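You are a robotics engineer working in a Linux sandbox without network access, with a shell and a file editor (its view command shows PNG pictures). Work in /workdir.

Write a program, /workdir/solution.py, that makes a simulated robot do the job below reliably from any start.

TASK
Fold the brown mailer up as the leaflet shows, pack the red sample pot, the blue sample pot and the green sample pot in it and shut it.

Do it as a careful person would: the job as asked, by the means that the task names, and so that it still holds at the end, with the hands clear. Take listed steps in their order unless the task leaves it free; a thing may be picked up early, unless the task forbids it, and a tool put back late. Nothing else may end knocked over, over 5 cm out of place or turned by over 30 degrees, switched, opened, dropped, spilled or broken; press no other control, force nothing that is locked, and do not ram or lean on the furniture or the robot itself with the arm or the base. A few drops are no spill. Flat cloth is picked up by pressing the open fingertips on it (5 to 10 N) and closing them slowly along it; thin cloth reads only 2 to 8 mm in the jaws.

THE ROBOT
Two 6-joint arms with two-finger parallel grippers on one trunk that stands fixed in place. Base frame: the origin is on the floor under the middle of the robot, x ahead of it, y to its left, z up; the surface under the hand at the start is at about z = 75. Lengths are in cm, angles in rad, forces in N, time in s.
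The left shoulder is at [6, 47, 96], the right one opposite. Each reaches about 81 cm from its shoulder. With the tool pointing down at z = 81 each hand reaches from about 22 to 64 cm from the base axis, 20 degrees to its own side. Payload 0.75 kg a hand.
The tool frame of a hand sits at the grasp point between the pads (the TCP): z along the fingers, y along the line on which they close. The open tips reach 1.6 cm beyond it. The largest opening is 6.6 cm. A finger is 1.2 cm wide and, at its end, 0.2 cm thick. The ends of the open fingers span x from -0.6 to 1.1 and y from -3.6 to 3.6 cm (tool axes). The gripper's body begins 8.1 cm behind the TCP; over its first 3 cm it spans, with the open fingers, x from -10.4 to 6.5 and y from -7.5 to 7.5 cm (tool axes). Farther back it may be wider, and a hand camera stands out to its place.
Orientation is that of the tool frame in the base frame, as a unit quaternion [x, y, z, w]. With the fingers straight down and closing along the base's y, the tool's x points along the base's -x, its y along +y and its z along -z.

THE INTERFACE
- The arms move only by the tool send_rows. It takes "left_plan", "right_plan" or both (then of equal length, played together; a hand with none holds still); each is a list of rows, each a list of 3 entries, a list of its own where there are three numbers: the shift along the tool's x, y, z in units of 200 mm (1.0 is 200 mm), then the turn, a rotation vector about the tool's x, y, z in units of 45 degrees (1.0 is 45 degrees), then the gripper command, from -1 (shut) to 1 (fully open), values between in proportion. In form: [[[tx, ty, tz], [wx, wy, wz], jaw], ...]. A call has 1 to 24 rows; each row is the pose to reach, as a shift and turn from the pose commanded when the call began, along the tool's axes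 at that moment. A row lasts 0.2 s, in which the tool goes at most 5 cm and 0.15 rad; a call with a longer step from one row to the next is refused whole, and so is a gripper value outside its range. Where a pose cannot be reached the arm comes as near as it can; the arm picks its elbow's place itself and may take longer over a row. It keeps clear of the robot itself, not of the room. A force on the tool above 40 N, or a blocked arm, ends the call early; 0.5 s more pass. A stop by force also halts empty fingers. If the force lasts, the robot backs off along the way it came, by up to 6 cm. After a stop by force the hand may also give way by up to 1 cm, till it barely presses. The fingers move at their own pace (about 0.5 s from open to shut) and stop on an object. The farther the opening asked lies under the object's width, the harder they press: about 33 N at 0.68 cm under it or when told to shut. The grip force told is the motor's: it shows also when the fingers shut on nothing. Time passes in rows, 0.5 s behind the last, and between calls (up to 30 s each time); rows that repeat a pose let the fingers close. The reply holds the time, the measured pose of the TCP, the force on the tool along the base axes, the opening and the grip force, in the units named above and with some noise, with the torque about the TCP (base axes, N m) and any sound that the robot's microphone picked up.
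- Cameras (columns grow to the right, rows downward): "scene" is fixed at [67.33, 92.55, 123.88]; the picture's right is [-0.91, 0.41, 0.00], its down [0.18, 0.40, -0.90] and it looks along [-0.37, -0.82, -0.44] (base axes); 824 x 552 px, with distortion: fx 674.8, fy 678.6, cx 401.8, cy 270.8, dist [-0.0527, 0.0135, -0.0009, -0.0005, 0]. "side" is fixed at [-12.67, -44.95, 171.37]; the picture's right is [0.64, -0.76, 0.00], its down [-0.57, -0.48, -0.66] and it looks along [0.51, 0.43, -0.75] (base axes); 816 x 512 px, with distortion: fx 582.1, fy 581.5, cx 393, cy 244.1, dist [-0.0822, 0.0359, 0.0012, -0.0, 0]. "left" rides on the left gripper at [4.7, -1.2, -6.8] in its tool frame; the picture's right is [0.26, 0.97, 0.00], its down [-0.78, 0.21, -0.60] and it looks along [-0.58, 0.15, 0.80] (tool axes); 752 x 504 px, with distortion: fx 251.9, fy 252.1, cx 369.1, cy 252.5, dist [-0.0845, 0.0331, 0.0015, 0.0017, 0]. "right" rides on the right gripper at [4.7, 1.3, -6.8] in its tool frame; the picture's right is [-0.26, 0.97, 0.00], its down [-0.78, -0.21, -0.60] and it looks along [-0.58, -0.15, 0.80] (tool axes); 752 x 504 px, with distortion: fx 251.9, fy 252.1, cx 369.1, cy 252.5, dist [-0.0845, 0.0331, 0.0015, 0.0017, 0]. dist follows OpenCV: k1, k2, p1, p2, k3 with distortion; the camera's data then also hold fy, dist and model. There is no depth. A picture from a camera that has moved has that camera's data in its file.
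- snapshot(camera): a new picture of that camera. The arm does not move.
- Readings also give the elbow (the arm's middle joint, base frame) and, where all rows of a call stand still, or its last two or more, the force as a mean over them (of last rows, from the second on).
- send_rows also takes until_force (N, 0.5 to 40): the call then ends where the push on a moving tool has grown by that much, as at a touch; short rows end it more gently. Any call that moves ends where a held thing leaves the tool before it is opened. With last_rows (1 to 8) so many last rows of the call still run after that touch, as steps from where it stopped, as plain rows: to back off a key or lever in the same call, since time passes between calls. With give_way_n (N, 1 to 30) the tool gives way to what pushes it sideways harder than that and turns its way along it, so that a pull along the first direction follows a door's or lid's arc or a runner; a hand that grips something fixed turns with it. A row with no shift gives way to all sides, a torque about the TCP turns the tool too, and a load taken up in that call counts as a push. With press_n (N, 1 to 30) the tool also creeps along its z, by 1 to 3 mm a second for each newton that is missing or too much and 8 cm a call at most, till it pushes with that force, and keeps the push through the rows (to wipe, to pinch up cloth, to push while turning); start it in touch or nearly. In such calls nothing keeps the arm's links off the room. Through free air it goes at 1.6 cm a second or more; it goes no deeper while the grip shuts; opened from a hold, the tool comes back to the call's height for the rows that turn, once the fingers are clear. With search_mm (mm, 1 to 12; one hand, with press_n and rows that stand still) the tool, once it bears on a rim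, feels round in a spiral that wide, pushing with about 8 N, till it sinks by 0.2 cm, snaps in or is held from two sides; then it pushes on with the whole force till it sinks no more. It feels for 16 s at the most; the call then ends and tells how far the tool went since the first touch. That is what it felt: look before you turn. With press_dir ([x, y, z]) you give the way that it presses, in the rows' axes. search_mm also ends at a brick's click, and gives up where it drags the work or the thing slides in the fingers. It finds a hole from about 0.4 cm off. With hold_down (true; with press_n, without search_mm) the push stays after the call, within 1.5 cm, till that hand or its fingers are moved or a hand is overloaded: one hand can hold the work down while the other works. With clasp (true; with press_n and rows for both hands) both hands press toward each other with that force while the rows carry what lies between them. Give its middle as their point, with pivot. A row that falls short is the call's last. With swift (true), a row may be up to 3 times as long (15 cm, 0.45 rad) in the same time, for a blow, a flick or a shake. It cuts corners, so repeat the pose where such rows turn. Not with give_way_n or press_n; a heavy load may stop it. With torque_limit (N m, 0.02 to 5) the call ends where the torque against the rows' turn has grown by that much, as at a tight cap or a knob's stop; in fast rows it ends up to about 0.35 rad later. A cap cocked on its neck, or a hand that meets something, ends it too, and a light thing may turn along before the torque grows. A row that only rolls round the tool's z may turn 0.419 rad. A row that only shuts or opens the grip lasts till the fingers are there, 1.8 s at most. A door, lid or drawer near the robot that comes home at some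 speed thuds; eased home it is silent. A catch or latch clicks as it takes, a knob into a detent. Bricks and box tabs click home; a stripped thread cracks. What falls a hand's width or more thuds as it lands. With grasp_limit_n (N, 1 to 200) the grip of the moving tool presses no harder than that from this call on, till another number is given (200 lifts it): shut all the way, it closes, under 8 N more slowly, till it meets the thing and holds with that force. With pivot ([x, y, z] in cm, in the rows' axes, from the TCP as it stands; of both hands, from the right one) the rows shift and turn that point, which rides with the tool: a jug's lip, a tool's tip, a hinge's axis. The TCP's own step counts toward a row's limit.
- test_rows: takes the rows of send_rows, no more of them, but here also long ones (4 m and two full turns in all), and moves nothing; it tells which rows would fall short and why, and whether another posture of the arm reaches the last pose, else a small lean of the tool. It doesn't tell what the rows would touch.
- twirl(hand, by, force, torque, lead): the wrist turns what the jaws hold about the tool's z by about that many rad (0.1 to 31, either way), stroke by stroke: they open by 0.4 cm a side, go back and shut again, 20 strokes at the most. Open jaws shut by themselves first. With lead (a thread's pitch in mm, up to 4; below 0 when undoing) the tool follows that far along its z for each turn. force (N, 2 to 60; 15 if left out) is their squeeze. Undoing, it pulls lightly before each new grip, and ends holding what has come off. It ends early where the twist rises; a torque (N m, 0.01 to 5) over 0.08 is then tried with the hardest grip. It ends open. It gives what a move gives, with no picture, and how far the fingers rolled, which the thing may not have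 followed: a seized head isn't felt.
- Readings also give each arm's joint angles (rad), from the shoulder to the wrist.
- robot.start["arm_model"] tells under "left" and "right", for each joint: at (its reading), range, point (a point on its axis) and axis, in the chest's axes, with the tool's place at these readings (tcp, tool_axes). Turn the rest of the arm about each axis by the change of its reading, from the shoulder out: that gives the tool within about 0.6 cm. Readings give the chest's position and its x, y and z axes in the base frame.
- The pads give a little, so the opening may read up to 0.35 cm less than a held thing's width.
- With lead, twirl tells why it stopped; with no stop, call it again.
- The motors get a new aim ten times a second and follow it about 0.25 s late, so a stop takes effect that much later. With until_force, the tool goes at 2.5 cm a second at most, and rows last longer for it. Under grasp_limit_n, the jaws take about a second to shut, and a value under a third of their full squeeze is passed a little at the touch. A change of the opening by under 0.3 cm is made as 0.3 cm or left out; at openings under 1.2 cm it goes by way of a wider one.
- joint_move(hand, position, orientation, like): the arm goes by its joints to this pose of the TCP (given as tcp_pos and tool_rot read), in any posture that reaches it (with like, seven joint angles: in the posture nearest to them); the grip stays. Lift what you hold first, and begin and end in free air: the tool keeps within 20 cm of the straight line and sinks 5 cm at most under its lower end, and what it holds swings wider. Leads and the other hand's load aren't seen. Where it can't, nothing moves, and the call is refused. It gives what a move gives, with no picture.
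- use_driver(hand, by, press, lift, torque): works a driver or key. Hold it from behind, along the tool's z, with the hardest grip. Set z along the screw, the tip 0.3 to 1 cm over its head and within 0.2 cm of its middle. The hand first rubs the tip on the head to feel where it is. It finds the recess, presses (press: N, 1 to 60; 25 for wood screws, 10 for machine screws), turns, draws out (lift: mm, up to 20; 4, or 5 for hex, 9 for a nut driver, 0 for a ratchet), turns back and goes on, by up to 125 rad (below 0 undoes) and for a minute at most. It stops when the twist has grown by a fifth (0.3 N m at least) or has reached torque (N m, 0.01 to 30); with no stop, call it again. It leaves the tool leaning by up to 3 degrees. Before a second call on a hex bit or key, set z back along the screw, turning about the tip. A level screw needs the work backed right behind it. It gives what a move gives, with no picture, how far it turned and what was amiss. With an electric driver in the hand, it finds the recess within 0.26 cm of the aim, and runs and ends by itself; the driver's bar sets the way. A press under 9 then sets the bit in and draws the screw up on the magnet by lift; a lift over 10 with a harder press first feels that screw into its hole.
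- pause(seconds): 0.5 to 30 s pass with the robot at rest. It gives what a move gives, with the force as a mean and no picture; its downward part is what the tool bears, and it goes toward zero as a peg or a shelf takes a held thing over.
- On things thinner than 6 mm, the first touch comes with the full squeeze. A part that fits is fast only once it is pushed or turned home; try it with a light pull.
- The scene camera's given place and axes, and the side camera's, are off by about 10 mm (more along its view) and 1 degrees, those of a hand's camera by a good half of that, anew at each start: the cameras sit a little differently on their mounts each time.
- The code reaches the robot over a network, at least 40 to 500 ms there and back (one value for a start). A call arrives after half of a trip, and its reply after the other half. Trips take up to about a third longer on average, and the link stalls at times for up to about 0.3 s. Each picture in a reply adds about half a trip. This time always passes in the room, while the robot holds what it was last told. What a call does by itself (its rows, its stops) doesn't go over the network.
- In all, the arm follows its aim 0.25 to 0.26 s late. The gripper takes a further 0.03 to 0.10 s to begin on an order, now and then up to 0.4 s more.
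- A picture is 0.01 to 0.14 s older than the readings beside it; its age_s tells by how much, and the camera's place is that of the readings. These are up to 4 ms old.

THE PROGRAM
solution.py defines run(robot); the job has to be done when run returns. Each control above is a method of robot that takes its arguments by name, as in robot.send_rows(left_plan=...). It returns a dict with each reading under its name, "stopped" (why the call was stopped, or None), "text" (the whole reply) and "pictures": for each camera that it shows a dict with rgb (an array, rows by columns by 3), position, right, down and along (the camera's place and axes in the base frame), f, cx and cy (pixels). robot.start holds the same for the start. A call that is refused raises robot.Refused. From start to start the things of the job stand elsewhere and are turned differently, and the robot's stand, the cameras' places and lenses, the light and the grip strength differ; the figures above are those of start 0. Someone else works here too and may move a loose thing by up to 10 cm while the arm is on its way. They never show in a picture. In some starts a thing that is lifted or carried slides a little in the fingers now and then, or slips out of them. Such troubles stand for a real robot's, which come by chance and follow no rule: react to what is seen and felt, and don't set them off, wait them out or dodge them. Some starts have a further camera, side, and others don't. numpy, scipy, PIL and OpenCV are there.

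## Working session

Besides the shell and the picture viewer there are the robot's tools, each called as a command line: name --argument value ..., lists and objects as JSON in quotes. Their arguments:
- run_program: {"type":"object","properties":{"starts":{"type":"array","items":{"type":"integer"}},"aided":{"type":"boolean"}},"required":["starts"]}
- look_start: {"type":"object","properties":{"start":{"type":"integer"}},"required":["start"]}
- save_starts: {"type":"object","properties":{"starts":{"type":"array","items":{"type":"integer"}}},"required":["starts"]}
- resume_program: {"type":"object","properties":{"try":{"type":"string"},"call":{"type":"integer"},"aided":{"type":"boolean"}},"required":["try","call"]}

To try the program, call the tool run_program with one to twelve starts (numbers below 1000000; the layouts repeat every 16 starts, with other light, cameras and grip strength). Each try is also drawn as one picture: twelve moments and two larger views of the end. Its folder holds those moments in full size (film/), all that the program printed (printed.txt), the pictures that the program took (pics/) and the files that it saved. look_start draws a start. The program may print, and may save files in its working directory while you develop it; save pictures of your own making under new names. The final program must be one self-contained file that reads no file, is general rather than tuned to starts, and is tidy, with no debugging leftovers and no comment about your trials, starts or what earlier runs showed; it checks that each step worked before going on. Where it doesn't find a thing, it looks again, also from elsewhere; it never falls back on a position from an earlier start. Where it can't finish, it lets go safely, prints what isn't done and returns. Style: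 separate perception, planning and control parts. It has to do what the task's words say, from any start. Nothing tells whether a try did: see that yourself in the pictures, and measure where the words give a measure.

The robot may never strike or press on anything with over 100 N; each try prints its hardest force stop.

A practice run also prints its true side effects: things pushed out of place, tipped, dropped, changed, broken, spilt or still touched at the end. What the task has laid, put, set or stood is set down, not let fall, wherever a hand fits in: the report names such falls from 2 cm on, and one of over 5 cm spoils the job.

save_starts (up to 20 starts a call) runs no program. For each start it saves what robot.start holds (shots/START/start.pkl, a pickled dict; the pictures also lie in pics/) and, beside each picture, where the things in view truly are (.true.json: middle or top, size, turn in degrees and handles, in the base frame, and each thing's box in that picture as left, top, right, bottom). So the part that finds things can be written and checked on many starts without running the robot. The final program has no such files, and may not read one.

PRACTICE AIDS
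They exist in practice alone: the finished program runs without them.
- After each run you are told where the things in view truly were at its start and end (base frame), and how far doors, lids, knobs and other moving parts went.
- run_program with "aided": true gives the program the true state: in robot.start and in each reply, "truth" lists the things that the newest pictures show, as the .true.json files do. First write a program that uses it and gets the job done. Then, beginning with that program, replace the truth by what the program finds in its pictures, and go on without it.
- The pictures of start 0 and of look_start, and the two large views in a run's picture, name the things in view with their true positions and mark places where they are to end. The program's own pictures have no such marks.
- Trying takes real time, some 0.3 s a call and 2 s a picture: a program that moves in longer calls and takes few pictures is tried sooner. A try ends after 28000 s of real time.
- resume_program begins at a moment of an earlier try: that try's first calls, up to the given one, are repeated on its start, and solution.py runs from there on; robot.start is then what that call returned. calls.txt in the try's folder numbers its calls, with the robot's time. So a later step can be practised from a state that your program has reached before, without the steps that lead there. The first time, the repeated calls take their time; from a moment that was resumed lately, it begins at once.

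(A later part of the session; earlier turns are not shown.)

```bash
cd /workdir; cat src/f_job.py
```

```text
# ======================================================================================
# The job
# ======================================================================================

class Job:
    PARKING = {"left": (27, 46, 99), "right": (27, -20, 101)}

    def __init__(self, robot):
        self.link = Link(robot)
        self.hands = {name: Hand(self.link, name) for name in HANDS}
        self.left, self.right = self.hands.values()
        self.room, self.holder, self.held_at, self.shapes = Room(self.hands), None, None, [{}]

    @property
    def mailer(self):
        return self.room.mailer

    def hand_on(self, side):
        return self.hands[SIDE_NAMES[side]]

    def steps(self):
        steps = [("find the mailer", self.calibrate), ("find the pots", self.find_pots)]
        steps += [(f"raise the {wall} wall", partial(self.raise_wall, end)) for end, wall in END_NAMES.items()]
        for side in (-1, 1):
            steps += [(f"fold the {ear_name(end, side)} in", partial(self.fold_ear, end, side)) for end in END_NAMES]
            steps += [(f"fold and lock the {SIDE_NAMES[side]} wall", partial(self.lock_side, side))]
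        steps += [(f"pack the {colour} pot", partial(self.pack, colour)) for colour in COLOURS]
        return steps + [("fold the tuck flap and the wings", self.fold_flaps), ("shut the lid", self.shut)]

    def attempt(self, step, tries=4):
        """Does a step, and after a trouble clears the hands, looks anew and tries again."""
        for count in range(tries):
            try:
                if count and self.room.board is not None:
                    self.look(self.left)
                    self.find_pots()
                step()
                return True
            except Trouble as trouble:
                print(f"Trouble: {trouble}.")
                self.clear_hands()
        return False

    # ---- getting about

    def travel(self, hand, q, width=OPEN):
        if abs(hand.way.width - width) > 0.05:
            hand.change(width=width, rest=2)
        for posture in self.room.route(hand, q, width):
            for leg in straight_legs(hand.arm, hand.q, posture):
                hand.jump(leg)

    def begin(self, hand, *paths):
        """Brings the hand to the start of the first of these paths for which there is room; gives that path."""
        others, best = self.room.other(hand).balls(), (None, -0.2, None)
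        for ways in paths:
            q, margin = self.room.best_posture(hand, ways, others)
            if margin > best[1]:
                best = (q, margin + 0.3, ways)
            if margin > 0.6:
                break
        q, _, ways = best
        if q is None:
            raise Trouble(f"the {hand.name} arm has no room for its path")
        self.travel(hand, q, ways[0].width)
        hand.trim()
        return ways

    def reach(self, hand, *paths):
        """Brings the hand exactly to the second way of one of these paths; gives the rest of that path."""
        ways = self.begin(hand, *paths)
        hand.follow(ways[1:2], step=1.0)
        hand.settle()
        return ways[2:]

    def park(self, hand):
        q = hand.posture(pose(leaning(0, 0), self.PARKING[hand.name]), np.array([0, 0, 2, 0, 1, 0]))
        if np.abs(q - hand.q).max() > 0.05:
            self.travel(hand, q)

    def let_go(self, hand, distance=6.0):
        """Eases off, opens the fingers and draws them straight back."""
        hand.follow([Way(hand.tip(), hand.way.width)])
        hand.change(width=max(min(hand.width() + 3.3, OPEN), hand.way.width), rest=3)
        if hand is self.holder:
            self.holder = None
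        hand.draw_back(distance)

    def clear_hands(self):
        """Sets the mailer down, lets go of it and takes both hands away, as far as that can be done."""
        if self.mailer is None:
            return
        for hand in sorted(self.hands.values(), key=lambda hand: hand is self.holder):
            if hand is self.holder:
                with suppress(Trouble):
                    self.carry(self.room.resting_place(self.mailer.place))
            if self.room.free_gap(hand, hand.width())(hand.joints()) < 1.5:
                try:
                    self.let_go(hand)
                except Trouble:
                    with suppress(Trouble):
                        hand.shift(6 * UP)
        self.holder, self.room.mailer = None, self.mailer.placed(set_down(self.mailer.place))
        for hand in self.hands.values():
            with suppress(Trouble):
                self.park(hand)

    # ---- finding things

    def view(self, hand):
        view = self.link.view(hand.name)
        view.camera = hand.tip() @ hand.mount
        return view.hide(self.room.blinds(hand, hand.balls()))

    def view_from(self, hand, points, azimuths, leans, distances, attempt=0):
        """A picture of the points from the nearest fit viewpoint, or from a later one on a new attempt."""
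        options = self.room.viewpoints(hand, points, azimuths, leans, distances, 32)
        if not options:
            raise Trouble(f"the {hand.name} hand finds no viewpoint")
        options.sort(key=lambda option: np.abs(option[1] - hand.q).sum() - 15 * option[0])
        self.travel(hand, options[min(8 * attempt, len(options) - 1)][1])
        self.link.wait(0.5)
        return self.view(hand)

    def find_blank(self):
        """Finds the flat blank roughly, in any camera."""
        for camera in ("scene", *HANDS, "scene"):
            view = self.link.view(camera).hide(np.vstack([hand.balls()[FINGER_BALLS:] for hand in self.hands.values()
                                                          if hand.name != camera]))
            guess = search_mailer(view, Mailer(on_table(38, 15, 0)), span=28, turn=180, step=2.0)
            fit = fit_mailer([view], guess, camera_slack=sigmas_of(1, 2))
            if fit.match > 0.85 and fit.edges > 80:
                self.room.mailer = fit.mailer
                return
        raise Trouble("the mailer is not in sight")

    def calibrate(self):
        """Finds the cameras' mounts and the joints' offsets, with the flat blank as a target."""
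        self.find_blank()
        for hand in self.hands.values():
            mount = find_mount(self.view(hand), hand.mount, hand.width())
            self.park(hand)
            mount = find_mount(self.view(hand), hand.mount, hand.width()) if mount is None else mount
            if mount is None:
                raise Trouble(f"the {hand.name} camera does not show its fingers")
            hand.mount = mount
        shots = [shot for hand in (self.right, self.left) for shot in self.shoot_blank(hand)]
        offsets, place, misfits = fit_offsets({n: h.arm for n, h in self.hands.items()}, shots, self.mailer.place)
        if misfits.max() > 2.5:
            raise Trouble("the pictures of the blank do not agree")
        for name, hand in self.hands.items():
            hand.calibrate(offsets[name])
        self.room.mailer = Mailer(place)
        corner = at_height(66 * np.transpose(cos_sin(np.arange(30, 61, 3))), TAPS_HEIGHT)
        self.room.cooler = find_cooler(self.view_from(self.left, corner, (-15, 35), (50, 70), (28, 34)))

    def shoot_blank(self, hand):
        target, shots = self.mailer.point(4, 0, 0), []
        azimuths = (-150, 50) if hand is self.left else (0, 130)
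        options = self.room.viewpoints(hand, self.mailer.points()[::20], azimuths, (0, 50), (26, 34), 80)
        for q in telling_postures(hand, [q for _, q in options], target, 9):
            self.travel(hand, q)
            self.link.wait(0.5)
            camera = locate_camera(self.view(hand), self.mailer)
            if camera is not None:
                shots.append((hand.name, hand.readings(), camera @ inverse(hand.mount)))
            if len(shots) == 5:
                self.park(hand)
                return shots
        raise Trouble(f"the {hand.name} camera does not see the blank well")

    def spot_pot(self, view, colour, near, half):
        """Notes where a pot stands, if the picture shows it."""
        found = find_pot(view, colour, near, near[2], half)
        found = None if found is None else find_pot(view, colour, found, self.room.pot_top(found)[2], 4)
        if found is not None:
            self.room.pots[colour] = found
        return found is not None

    def find_pots(self):
        """Finds the pots that are not yet packed and the board that they stand on."""
        wanted = [colour for colour in COLOURS if not self.room.packed(colour)]
        if not wanted:
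            return
        known = [self.room.pots[colour] for colour in wanted if colour in self.room.pots]
        target = np.mean(known, 0) if known else np.array([37.0, -12.0, TABLE + BOARD + POT_HEIGHT])
        around, missing = at_height(14 * np.transpose(cos_sin(np.arange(0, 360, 15))), 0), set(wanted)
        for attempt in range(5):
            view = self.view_from(self.right, target + around, (-30, 110), (0, 15), (26, 34), attempt)
            seen = [colour for colour in wanted if self.spot_pot(view, colour, target, 28)]
            missing -= set(seen)
            if seen:
                target = np.mean([self.room.pots[colour] for colour in seen], 0)
                board = find_board(view, [self.room.pots[colour] for colour in seen])
                self.room.board = self.room.board if board is None else board
            if not missing and self.room.board is not None:
                for colour in seen:
                    self.spot_pot(view, colour, self.room.pots[colour], 4)
                return self.park(self.right)
        raise Trouble("the pots are not all in sight")

    def expect(self, *shapes):
        """Notes the shapes that the next look may find, the likeliest first."""
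        self.shapes = list(shapes)

    def look(self, hand, azimuths=(-150, -30), leans=(10, 40)):
        """Measures where the mailer stands and how far the creases in question are folded."""
        self.room.mailer, turn = self.mailer.folded(self.shapes[0]), heading_of(self.mailer.place)
        hinges = {name: 4 for name, angle in self.mailer.angles.items() if 15 < angle < 80 or name in END_NAMES.values()}
        hinges |= {name: 15 for shape in self.shapes for name in shape}
        telling = [self.mailer.points([name])[::5] for name in self.shapes[0]]
        points = np.vstack([self.mailer.points()[::20], *telling])
        for attempt in range(4):
            view = self.view_from(hand, points, np.add(azimuths, turn), leans, (27, 34), attempt)
            fit = recognise(view, [self.mailer.folded(shape) for shape in self.shapes], hinges,
                            HELD if self.holder else STANDING)
            if fit.match > 0.95 and fit.edges > 50:
                self.room.mailer, self.shapes = fit.mailer, [{}]
                return
        raise Trouble("the mailer does not look as it should")

    def look_from(self, side):
        self.look(self.hand_on(side), (-70 * side, -20 * side), (25, 55))

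    # ---- the front and back walls

    def drag(self, goal):
        """Slides the flat blank toward a place under the left hand's open fingertips."""
        hand, places = self.left, self.room.drag_leg(goal)
        path = self.room.drag_path(hand, places)
        self.begin(hand, [Way(shifted(path[0], 4 * UP)), *map(Way, path)])
        hand.shift(-3 * UP)
        hand.touch_down(1.0, 2)
        sunk = UP * (hand.way.pose[2, 3] - path[0][2, 3])
        self.room.mailer = self.mailer.placed(places[-1])
        hand.rub([hand.way] * 4 + dragging([shifted(T, sunk) for T in path]), 6)
        hand.rub(subdivide(hand.way, [Way(shifted(hand.way.pose, hand.error() * [1, 1, 0]))], 0.5, 1), 6)
        hand.let_up()

    def tow(self, goal):
        """Slides the mailer to a place by its upright lid."""
        hand, places = self.left, self.room.slide_route(goal)
        holds = [lid_hold(1, lean) for lean in (75, 65, 85)]
        ways = self.reach(hand, *([*placed(self.upright_lid(), hold), *(Way(place @ hold[-1].pose, 0.0) for place in places),
                                   *placed(goal, hold[:1])] for hold in holds))
        if hand.grip() < 0.1:
            raise Trouble("the fingers missed the lid")
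        self.room.mailer = self.mailer.placed(goal).folded({"back": 88})
        hand.follow([Way(shifted(way.pose, 0.3 * UP), 0.0) for way in ways[:-1]], step=0.8, turn=0.04)
        hand.settle(0.2)
        hand.shift(-0.3 * UP)
        self.let_go(hand, 8.5)

    def slide(self, goal):
        for _ in range(9):
            distance, angle = apart(self.mailer.place, goal)
            if distance < 1.0 and angle < 0.06:
                return
            (self.tow if self.mailer.angles["back"] > 60 else self.drag)(goal)
            self.look(self.left)
        raise Trouble("the mailer does not slide to its place")

    def pin(self, hold):
        ways = self.begin(self.right, placed(self.mailer.place, hold))
        self.right.follow([Way(shifted(ways[-1].pose, UP))])
        self.right.touch_down(1.0, 20)

    def lift_ear(self, end):
        """Lifts a flat left ear by its edge and holds it till it stays half up."""
        hand, outward, ear = self.left, self.mailer.direction(0, 1, 0), ear_name(end, 1)
        arc = placed(self.mailer.place, [ear_lift(end, angle) for angle in range(0, 96, 5)])
        start = shifted(arc[0].pose, 0.8 * outward)
        self.begin(hand, [Way(shifted(start, 4 * UP)), *arc])
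        self.expect({ear: 50}, {ear: 25}, {ear: 0})
        hand.follow([Way(shifted(start, UP))])
        hand.touch_down(1.0, 0.5)
        hand.shift(-0.9 * outward, step=0.1, push=arc[0].push - 0.3 * UP)
        met = hand.tip()[:3, 3] - arc[0].pose[:3, 3]
        arc = [way._replace(pose=shifted(way.pose, met)) for way in arc]
        hand.follow(arc, step=0.4)
        self.link.wait(6)
        hand.follow(eased(arc[15:9:-1]))
        hand.shift(2 * outward)
        hand.shift(6 * UP)
        self.look(hand)

    def swing_wall(self, end):
        hand, wall, ear, twin = self.left, END_NAMES[end], ear_name(end, 1), ear_name(end, -1)
        place, angles = self.mailer.place, (self.mailer.angles[wall], self.mailer.angles[ear])
        swing, back = (placed(place, ways) for ways in (wall_swing(end, angles[0]), wall_return(end)))
        self.reach(hand, [*placed(place, [ear_grasp(end, *angles, out=out, width=3) for out in (5, 0)]), *swing, *back])
        self.expect({wall: 86, ear: 6, twin: -15}, *({wall: a, ear: e, twin: 0} for a in (0, 30, 60) for e in (10, 45)))
        if hand.grip() < 0.12:
            raise Trouble(f"the fingers missed the {ear}")
        hand.follow(swing, step=1.0, turn=0.08)
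        self.link.wait(25)
        hand.follow(back[:-2], step=1.0)
        self.link.wait(3)
        hand.follow(back[-2:-1])
        hand.change(width=4, rest=3)
        hand.follow(back[-1:])

    def raise_wall(self, end):
        """Folds the front or back wall up by its left ear, while the right hand pins the blank down."""
< truncated lines 305-353 >
        """Sets the mailer down at a spot, with the hand that holds it or else the one on this side."""
        if self.holder and self.room.margin(self.holder, self.carrying(spot), self.holder.q, None) < -0.2:
            hand = self.holder
            self.carry(self.room.resting_place(self.mailer.place))
            self.let_go(hand)
            self.park(hand)
            self.look(self.left)
        if not self.holder:
            self.take_hold(self.hand_on(side), wall_hold(side, 0.8, 40, 180), spot)
        self.carry(spot)
        self.let_go(self.holder)

    def hold_at(self, side, hold, goal, bent):
        """Has the other hand hold the mailer at a place for work on this side."""
        hand, worker = self.hand_on(-side), self.hand_on(side)
        if self.holder or self.room.best_posture(hand, placed(self.mailer.place, hold))[1] < 0.3:
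            self.move_to(self.room.resting_place(goal), side)
            self.room.mailer = self.mailer.folded(lying_flat(self.mailer.angles))
        self.park(worker)
        self.take_hold(hand, hold, goal)
        self.carry(goal)
        self.room.mailer = self.mailer.folded(bent)
        self.check_hold(side)

    def check_hold(self, side):
        """Looks at the held mailer from this side, and puts it right where it has slid in the fingers."""
        for _ in range(3):
            self.look_from(side)
            distance, angle = apart(self.mailer.place, self.held_at)
            if distance < 1.2 and angle < 0.07:
                return
            self.carry(self.held_at)
        raise Trouble("the mailer does not follow the hand that holds it")

    # ---- the side walls

    def tip_up(self, side):
        """Raises this side of the mailer off the table, so that the hand there gets at its ears and under its strip."""
        if self.holder is self.hand_on(-side) and self.mailer.direction(0, side, 0)[2] > 0.12:
            return
        shape, (tilt, bent) = self.mailer.angles, tipping(side, self.mailer.angles)
        paths = [ear_fold(end, side, shape[wall]) for end, wall in END_NAMES.items()]
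        work = Work(self.hand_on(-side), balanced_holds(-side), self.hand_on(side), [*paths, strip_raise(side)])
        place, hold = self.room.choose_place((37, 17, 0), shape | bent, work, tilt)
        self.hold_at(side, hold, place, bent)

    def pinch_flap(self, hand, ways, width):
        """Pushes a flap over and pinches it toward its panel."""
        hand.insist([*ways, *[Way(ways[-1].pose, width)] * 2], self.room.other(hand), 4)

    @staticmethod
    def leave_flap(hand, ways):
        hand.follow(eased(ways[-1:]), rest=2)
        hand.follow(eased(ways[-2:-5:-1]), step=0.5)
        hand.draw_back(5)

    def push_ear(self, end, side):
        """The back wall is kept leaning out a little, so that its ear does not rub on the base."""
        hand, wall, ear = self.hand_on(side), END_NAMES[end], ear_name(end, side)
        angle = min(self.mailer.angles[wall], 84 if end > 0 else 90)
        ways = self.reach(hand, *(placed(self.mailer.place, ear_fold(end, side, angle, lean)) for lean in (64, 60, 56)))
        self.room.mailer = self.mailer.folded({wall: 88})
        self.expect({ear: 92}, {ear: 60}, {ear: 25})
        self.pinch_flap(hand, ways, 1.2)
        self.link.wait(8)
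        self.leave_flap(hand, ways)
        self.check_hold(side)

    def fold_ear(self, end, side):
        ear = ear_name(end, side)
        for _ in range(3):
            if self.mailer.angles[ear] < 80:
                self.tip_up(side)
                self.push_ear(end, side)
        if self.mailer.angles[ear] < 70:
            raise Trouble(f"the {ear} does not stay folded")

    def raise_strip(self, side):
        hand = self.hand_on(side)
        self.tip_up(side)
        ways = self.reach(hand, *(placed(self.mailer.place, strip_raise(side, lean)) for lean in (70, 66, 74)))
        self.expect(*(strip_shape(side, *angles) for angles in ((53, 80), (25, 35), (0, 0))))
        hand.follow(ways, step=1.0)
        self.link.wait(10)
        hand.follow(eased(ways[-2:2:-1]), step=1.0)
        hand.shift(self.mailer.direction(0, 4 * side, 1))
        self.look_from(side)

    def lower_side(self, side):
        """Sets this side down on the table; the right wall leans toward its hand, which is at the end of its reach."""
        shape = self.mailer.angles | lying_flat(self.mailer.angles)
        work = Work(self.hand_on(-side), aside_holds(-side), self.hand_on(side), [strip_roll(side)])
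        tilt = turn_about(np.array([0, -STRIP_HINGE, 0]), [1, 0, 0], 9 if side < 0 else 0)
        place, hold = self.room.choose_place((35, 16, 10) if side < 0 else (38, 16, 0), shape, work, tilt)
        self.hold_at(side, hold, place, {})

    def right_back_wall(self):
        """A back wall that leans outward lifts its ear into the way of the side wall."""
        ways = self.reach(self.right, placed(self.mailer.place, wall_righting(self.mailer.angles["back"])))
        self.right.follow(ways, step=0.6)
        self.room.mailer = self.mailer.folded({"back": 88})

    def latched(self, side):
        """Whether both tabs of this wall have clicked home; the right wall is the first."""
        return self.link.clicks >= (4 if side > 0 else 2)

    def roll_strip(self, side):
        """Rolls the raised strip over, lets its top yield, and draws the inner wall down into its slots."""
        hand, strip = self.hand_on(side), self.mailer.strip(side)
        ways = self.reach(hand, *(placed(self.mailer.place, strip_roll(side, *strip, tilt) + strip_pinch(side))
                                  for tilt in (27, 20, 35)))
        self.expect(*(strip_shape(side, *angles) for angles in ((90, 270), (52, 162), (53, 84))))
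        hand.insist(ways[:-2], self.holder, 4)
        self.link.wait(8)
        hand.insist(ways[-2:], self.holder, 4)
        hand.follow([Way(hand.tip(), 0.0, 2 * UP)], rest=5)
        try:
            hand.squeeze(10)
            for force in (8, 12, 16, 16):
                if not self.latched(side) and apply(inverse(self.mailer.place), hand.tip()[:3, 3])[2] > 1.6:
                    hand.follow([Way(hand.tip(), 0.0, -force * UP)], rest=6)
            hand.follow([Way(hand.tip(), 0.0, -3 * UP)])
        finally:
            hand.squeeze(200, 3.0)
        self.let_go(hand)
        self.look_from(side)

    def press_strip(self, side):
        hand = self.hand_on(side)
        self.reach(hand, *(placed(self.mailer.place, ways) for ways in strip_presses(side)))
        hand.touch_down(1.0, 12)
        for force in (16, 22, 26):
            if not self.latched(side):
                hand.change(push=-force * UP, rest=8)
        hand.let_up()

    def lock_side(self, side):
        """Folds the outer wall up and rolls the inner wall over the ears into its slots."""
        if self.mailer.strip(side)[0] < 35:
            self.raise_strip(side)
        if self.mailer.strip(side)[0] < 35:
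            raise Trouble(f"the {SIDE_NAMES[side]} wall does not stay up")
        self.lower_side(side)
        for _ in range(2):
            if not self.mailer.rolled(side):
                if side < 0 and self.mailer.angles["back"] < 84:
                    self.right_back_wall()
                self.roll_strip(side)
        if not self.mailer.rolled(side):
            raise Trouble(f"the {SIDE_NAMES[side]} wall does not stay rolled in")
        self.room.mailer = self.mailer.folded(strip_shape(side, 90, 270))
        if not self.latched(side):
            self.press_strip(side)
        if not self.latched(side):
            print(f"The {SIDE_NAMES[side]} wall stands, but its tabs were not heard to click.")

    # ---- the pots

    def make_room(self):
        """Leaves the tray standing free where the hands have room to pack and shut it."""
        unheld = [setting_down(pot_release(colour)) for colour in COLOURS]
        work = Work(self.right, [wing_fold(-1)], self.left, [tuck_roll(), wing_fold(1)],
                    [*unheld, shutting(tray_shape() | {"tuck": 72})])
        liked = (37, max(17, self.room.board[:, 1].max() + 17), 5)
        place, _ = self.room.without(*COLOURS).choose_place(liked, self.mailer.angles, work)
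        if self.holder or max(apart(place, self.mailer.place)) > 0.03:
            inside = {colour: apply(inverse(self.mailer.place), self.room.pots.pop(colour))
                      for colour in COLOURS if self.room.packed(colour)}
            self.move_to(place, 1)
            self.park(self.right)
            self.look(self.left)
            self.room.pots |= {colour: self.mailer.point(*pot) for colour, pot in inside.items()}

    def take_pot(self, hand, colour, ways):
        """Looks at the pot from just above it and takes it; False if it stands elsewhere by now."""
        planned = self.room.pots[colour]
        self.travel(hand, self.room.without(colour).best_posture(hand, ways)[0], POT_OPENING)
        hand.trim()
        hand.settle()
        if not self.spot_pot(self.view(hand), colour, planned, 14):
            raise Trouble(f"the {colour} pot is not where it was")
        moved = self.room.pots[colour] - planned
        if np.linalg.norm(moved) > 1.2:
            return False
        hand.follow([Way(shifted(way.pose, moved), way.width) for way in ways[:2]], step=1.0)
        hand.settle()
        if not 3.2 < hand.grip() < 4.2:
            raise Trouble(f"the fingers missed the {colour} pot")
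        return True

    def put_pot(self, hand, colour, release, rise):
        """Carries the held pot over and sets it down; where that fails, puts it back."""
        trail = [hand.way.pose, shifted(hand.way.pose, rise * UP)]
        del self.room.pots[colour]
        try:
            hand.follow([Way(trail[-1], 0.0)], step=1.0)
            route = self.room.pot_route(hand, release)
            hand.follow([Way(T, 0.0) for T in route], step=1.6, turn=0.08)
            trail += route
            if hand.width() < 3.2:
                raise Trouble(f"the {colour} pot slipped out of the fingers")
            hand.settle()
            if hand is self.left and not self.mailer_stays(hand):
                raise Trouble("the mailer has been moved")
            hand.follow([Way(shifted(release, UP), 0.0)], step=1.0)
            hand.settle()
        except Trouble:
            hand.follow([Way(T, 0.0) for T in trail[::-1]], step=1.2, turn=0.08)
            raise
        else:
            hand.shift(-1.15 * UP, step=0.25)
        finally:
            self.room.pots[colour] = self.room.pot_top(hand.tip()[:3, 3])
            hand.change(width=POT_LOOSE, rest=3)
            hand.shift(7 * UP, step=1.0)

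    def mailer_stays(self, hand):
        """Whether the mailer, seen past a held pot, is still where it was."""
        fit = fit_mailer([self.view(hand).hide(np.array([[*hand.tip()[:3, 3], 3.0]]))], self.mailer)
        return fit.match > 0.85 and apart(fit.mailer.place, self.mailer.place)[0] < 0.8

    def pack(self, colour):
        """The left hand packs the pot; one that it cannot reach is first set nearer by the right hand."""
        self.make_room()
        for _ in range(5):
            if self.room.packed(colour):
                return
            hand, ways = self.room.choose_transfer(colour)
            self.park(self.room.other(hand))
            if self.take_pot(hand, colour, ways):
                self.put_pot(hand, colour, ways[-1].pose, 8.0 if hand is self.left else 1.8)
                if not self.spot_pot(self.view(hand), colour, self.room.pots[colour], 8):
                    raise Trouble(f"the {colour} pot is not where it was set down")
        raise Trouble(f"the {colour} pot does not get into the mailer")

    # ---- the lid

    def upright_lid(self):
        return self.mailer.carrying("lid", {"back": 90, "lid": 0})

    def roll_tuck(self):
        hand = self.left
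        ways = self.reach(hand, *(placed(self.upright_lid(), tuck_roll(lean)) for lean in (84, 76, 92)))
        if hand.grip() < 0.1:
            raise Trouble("the fingers missed the tuck flap")
        hand.follow(ways[:-4], step=1.0)
        self.link.wait(10)
        hand.follow(ways[-4:-1], step=1.0)
        self.let_go(hand, 4)
        self.room.mailer = self.mailer.folded({"tuck": 72})

    def fold_wing(self, side):
        """Pinches a wing against the lid and presses the mailer down by it; gives the way back."""
        hand = self.hand_on(side)
        ways = self.reach(hand, *(placed(self.upright_lid(), wing_fold(side, lean)) for lean in (72, 64, 80)))
        self.room.mailer = self.mailer.folded({part_name(side, "wing"): 100})
        self.pinch_flap(hand, ways, 0.9)
        if hand.grip() < 0.4:
            raise Trouble(f"the {part_name(side, 'wing')} is not between the fingers")
        hand.change(push=-8 * UP)
        return ways

    def fold_flaps(self):
        """Folds the tuck flap and the wings; one hand always holds the lid for the other."""
        self.make_room()
        self.expect({"lid": 0})
        self.look(self.left)
        wings, angles = [part_name(side, "wing") for side in SIDE_NAMES], self.mailer.angles
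        self.expect(*({"lid": 0, "tuck": tuck, wings[0]: left, wings[1]: right}
                      for tuck in (72, 0) for left in (100, 0) for right in (100, 0)))
        if angles[wings[1]] > 30:
            self.fold_wing(-1)
        else:
            self.reach(self.right, *(placed(self.upright_lid(), lid_hold(-1, lean)) for lean in (75, 65)))
            if self.right.grip() < 0.1:
                raise Trouble("the fingers missed the lid")
            self.right.change(push=-8 * UP)
        if angles["tuck"] < 55:
            self.roll_tuck()
        left_way = self.fold_wing(1)
        self.let_go(self.right, 9)
        right_way = self.fold_wing(-1)
        self.link.wait(10)
        self.leave_flap(self.left, left_way)
        self.leave_flap(self.right, right_way)
        self.park(self.right)
        self.look_from(1)
        if self.mailer.angles["tuck"] < 55 or min(self.mailer.angles[wing] for wing in wings) < 80:
            raise Trouble("the lid's flaps do not stay folded")

    def shut(self):
        hand, angles = self.left, self.mailer.angles
        ways = self.reach(hand, placed(self.mailer.place, shutting(angles)))
        self.expect(*({"back": 90, "lid": lid, "tuck": tuck} for lid, tuck in ((90, 90), (70, 95), (45, 72), (20, 72))))
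        hand.follow(ways, step=0.5, turn=0.06)
        self.link.wait(25)
        hand.let_up()
        self.look(hand, (-110, -50), (60, 72))
        if self.mailer.angles["lid"] < 83:
            raise Trouble("the lid does not stay shut")
        self.park(hand)


def run(robot):
    job = Job(robot)
    steps = job.steps()
    for index, (_, step) in enumerate(steps):
        if not job.attempt(step):
            print("Not done: " + "; ".join(name for name, _ in steps[index:]) + ".")
            return
    print("The mailer is folded, packed and shut.")
```

```bash
cd /workdir; cat src/e_move.py
```

```text
# ======================================================================================
# Control
# ======================================================================================

class Refusal(Trouble):
    """The robot did not take an order."""


class Link:
    """The robot, with its newest readings and the number of clicks that it has heard."""
    clicks = 0

    def __init__(self, robot):
        self.robot, self.reply = robot, robot.start

    def call(self, control, **arguments):
        try:
            self.reply = getattr(self.robot, control)(**arguments)
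        except self.robot.Refused as refusal:
            raise Refusal(f"{control} was refused: {refusal}") from refusal
        self.clicks += "".join(re.findall("heard: .*", self.reply["text"])).count("click")
        return self.reply

    def wait(self, seconds):
        self.call("pause", seconds=seconds)

    def view(self, camera):
        return View(self.robot.snapshot(camera=camera)["pictures"][camera])


class Hand:
    """Leads one soft arm along true tip poses, making up for its joints' offsets, sag, friction and give."""
    STIFFNESS = np.array([43, 265, 227, 10, 37, 10.4]) * 100
    PLAY = np.array([2.5, 16, 6.5, 2.5, 3, 2.5]) * 1e-3
    TURNING = np.array([0.6, 1.0, 0.8, 0.3, 0.5, 0.3])
    SAG = np.array([0, -0.021, -0.007, 0, 0, 0])

    def __init__(self, link, name):
        self.link, self.name, self.arm = link, name, Arm(link.reply, name)
        self.offsets, self.bias, self.drift = np.zeros(6), np.zeros(6), np.zeros(6)
        self.mount = inverse(self.tip()) @ View(link.reply["pictures"][name]).camera
        self.way = Way(self.tip(), self.width())
        self.restart()

    def read(self, key):
        return self.link.reply[f"{self.name}_{key}"]

    def readings(self):
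        return np.array(self.read("joint angles"))[JOINTS]

    def joints(self):
        return self.readings() + self.offsets

    def tip(self):
        return self.arm.forward(self.joints())

    def width(self):
        return self.read("grip_width")

    def balls(self):
        return self.arm.balls(self.joints(), self.width())

    def within_limits(self, q):
        return self.arm.room(q - self.offsets)

    def posture(self, T, near):
        options = [q for q in self.arm.postures(T) if self.within_limits(q) > 0.02]
        return min(options, key=lambda q: np.abs(q - near).sum(), default=None)

    def restart(self):
        """Takes the measured pose as the commanded one, as the robot does after a stop."""
        self.q = self.loaded = self.joints()
        self.motors, self.way = self.readings(), Way(self.tip(), self.way.width)

    def calibrate(self, offsets):
        change, self.offsets = offsets - self.offsets, offsets
        self.q, self.loaded = self.q + change, self.loaded + change
        self.way = self.way._replace(pose=self.arm.forward(self.q))

    def aim(self, way):
        """Advances to a way; gives the motor angles that bring the tip there with its push."""
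        q = self.posture(way.pose, self.q)
        if q is None or np.abs(q - self.q).max() > 0.7:
            raise Trouble(f"the {self.name} arm cannot follow its path")
        T, points, axes = self.arm.chain(q)
        loaded = q + np.cross(axes, T[:3, 3] - points) @ way.push / self.STIFFNESS
        self.drift = np.clip(self.drift + (loaded - self.loaded) / 0.002, -1, 1)
        self.q, self.loaded, self.way = q, loaded, way
        return loaded - self.offsets + self.bias + self.PLAY * self.drift

    def tool(self, motors):
        return self.arm.forward(motors) @ inverse(TIP)

    def targets(self, ways):
        """Advances along the ways; gives the motor angles and the opening for each."""
        state = (self.q, self.loaded, self.way, self.drift)
        try:
            return [(self.aim(way), way.width) for way in ways]
        except Trouble:
            self.q, self.loaded, self.way, self.drift = state
            raise

    def row(self, motors, width):
        step = inverse(self.tool(self.motors)) @ self.tool(motors)
        return [(step[:3, 3] / 20).tolist(), (rot_log(step[:3, :3]) / (np.pi / 4)).tolist(),
                float(np.clip(2 * width / OPEN - 1, -1, 1))]

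    def play(self, ways, **options):
        """Goes through the ways, about one a row, and goes on where a flap springs out of the fingers."""
        rows, last = [], self.motors
        for motors, width in self.targets(ways):
            count = int(np.max(np.divide(apart(self.tool(last), self.tool(motors)), (4.0, 0.12)))) + 1
            rows += [(last + (motors - last) * (i + 1) / count, width) for i in range(count)]
            last = motors
        while rows:
            call = rows[:24]
            reply = self.link.call("send_rows", **{f"{self.name}_plan": [self.row(*row) for row in call]}, **options)
            if sprung := re.search(r"row (\d+).*left the tool", reply["stopped"] or ""):
                self.motors, rows = self.readings(), rows[int(sprung[1]):] or rows[-1:]
            elif reply["stopped"] or "now the measured one" in reply["text"]:
                self.way = self.way._replace(width=call[-1][1])
                self.restart()
                raise Trouble(f"a move was stopped: {reply['stopped']}")
            elif short := re.search(r"out of reach.*?row (\d+)", reply["text"]):
                reached = [(self.motors, self.width()), *call][int(short[1]) - 1:][:2]
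                self.way = self.way._replace(width=reached[1][1])
                self.restart()
                self.motors = (reached[0][0] + reached[1][0]) / 2
                raise Trouble(f"the {self.name} arm fell short of its path")
            else:
                self.motors, rows = call[-1][0], rows[24:]

    def follow(self, ways, step=1.5, turn=0.09, rest=1):
        self.play(subdivide(self.way, ways, step, turn) + ways[-1:] * rest)

    def rub(self, ways, force):
        """Goes through the ways while the robot keeps the fingertips pressed down with this force."""
        self.play(ways, press_n=force, press_dir=(self.way.pose[:3, :3].T @ -UP).tolist())

    def stiffness(self):
        """The stiffness (N/cm) of the tip against card, which gives a little too."""
        T, points, axes = self.arm.chain(self.q)
        levers = np.cross(axes, T[:3, 3] - points)
        return np.linalg.inv(levers.T @ (levers / self.STIFFNESS[:, None]) + 0.15 * np.eye(3))

    def insist(self, ways, holder, limit):
        """Goes through the ways one by one, adding up to limit to their push where the work holds the tip back.

        The ways move along with the hand that holds the work, as far as that gives way."""
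        start, extra = holder.tip(), np.zeros(3)
        for way in ways:
            give = difference(holder.tip(), start) * [1, 1, 0, 0, 0, 1]
            way, = placed(nudged(start, give) @ inverse(start), [way])
            self.follow([way._replace(push=way.push + extra)], step=0.4, rest=0)
            extra = extra + 0.75 * self.stiffness() @ self.error()
            extra *= limit / max(np.linalg.norm(extra), limit)

    def change(self, rest=1, **changes):
        self.follow([self.way._replace(**changes)], rest=rest)

    def shift(self, shift, step=1.5, **changes):
        self.follow([self.way._replace(pose=shifted(self.way.pose, shift), **changes)], step)

    def draw_back(self, distance):
        """Draws the fingers straight back by this distance, or as far as the arm can."""
        q, reached = self.q, np.zeros(3)
        for shift in np.outer(np.linspace(0, -distance, 9), self.way.pose[:3, 2]):
            following = self.posture(shifted(self.way.pose, shift), q)
            if following is None or np.abs(following - q).max() > 0.45:
                break
            q, reached = following, shift
        self.shift(reached)

    def jump(self, q):
        """Goes to a posture by the joints; where the robot finds no way, by rows along the joints' line."""
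        drift = np.sign(q - self.q)
        motors = np.clip(q - self.offsets + self.SAG + self.PLAY * drift, *(self.arm.limits + [0.02, -0.02]).T)
        T = self.tool(motors)
        try:
            self.link.call("joint_move", hand=self.name, position=T[:3, 3].tolist(),
                           orientation=Rotation.from_matrix(T[:3, :3]).as_quat().tolist(),
                           like=np.insert(motors, 2, 0.0).tolist())
            self.q, self.loaded, self.motors, self.way = q, q, motors, Way(self.arm.forward(q), self.way.width)
            self.bias, self.drift = self.SAG.copy(), drift
        except Refusal:
            line = np.linspace(self.q, q, int(np.abs(q - self.q).max() / 0.08) + 2)[1:]
            self.bias = self.SAG.copy()
            self.play([Way(self.arm.forward(p), self.way.width) for p in (*line, q, q)])
        if self.link.reply["stopped"] or np.abs(self.joints() - q).max() > 0.15:
            self.restart()
            raise Trouble(f"the {self.name} arm did not get to its posture")

    def error(self):
        return self.way.pose[:3, 3] - self.tip()[:3, 3]

    def trim(self):
        """Learns, in free air, how far the joints rest from their aims."""
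        self.bias = self.bias + self.q - self.joints()

    def settle(self, tolerance=0.15):
        """Brings the tip onto its aim, in free air, by the joints that count most in its error."""
        if np.linalg.norm(self.error()) > tolerance:
            self.link.wait(0.5)
        for _ in range(3):
            if np.linalg.norm(self.error()) < tolerance:
                break
            T, points, axes = self.arm.chain(self.q)
            levers = np.linalg.norm(np.cross(axes, T[:3, 3] - points), axis=1) + 3
            miss = self.q - self.joints()
            miss *= np.abs(miss) * levers > tolerance / 2
            self.drift = np.where(miss, self.TURNING * np.sign(miss), self.drift)
            self.bias = self.bias + 0.85 * miss
            self.change(rest=3)

    def felt(self):
        """The force that the tip gives, from how far the joints are held off their motors."""
        T, points, axes = self.arm.chain(self.joints())
        torques = self.STIFFNESS * (self.motors - self.readings() - self.PLAY * self.drift - self.bias)
        trust = 1 / (0.7 * self.STIFFNESS * self.PLAY + 4)
        return np.linalg.lstsq(np.cross(axes, T[:3, 3] - points) * trust[:, None], torques * trust, rcond=None)[0]

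    def touch_down(self, drop, force):
        """Sinks by about drop till the tips meet something, then presses with this force."""
        self.trim()
        self.shift(-UP * (drop + 0.3), step=0.3)
        for _ in range(4):
            if self.error()[2] < -0.25:
                return self.shift(-UP * self.error()[2], push=-UP * force)
            self.shift(-UP * 0.35)
        raise Trouble(f"the {self.name} hand found nothing to press on")

    def let_up(self):
        """Takes pressing fingertips off without dragging the work."""
        self.follow([Way(self.tip(), self.way.width, self.way.push)])
        self.change(push=np.zeros(3))
        self.shift(5 * UP)

    def grip(self):
        """Shuts the fingers; gives the thickness between them."""
        self.change(width=0.0, rest=4)
        return self.width()

    def squeeze(self, force, width=0.0):
        """Moves the fingers to this opening, and from now on presses them together no harder than this."""
        self.play([self.way._replace(width=width)] * 6, grasp_limit_n=force)
```

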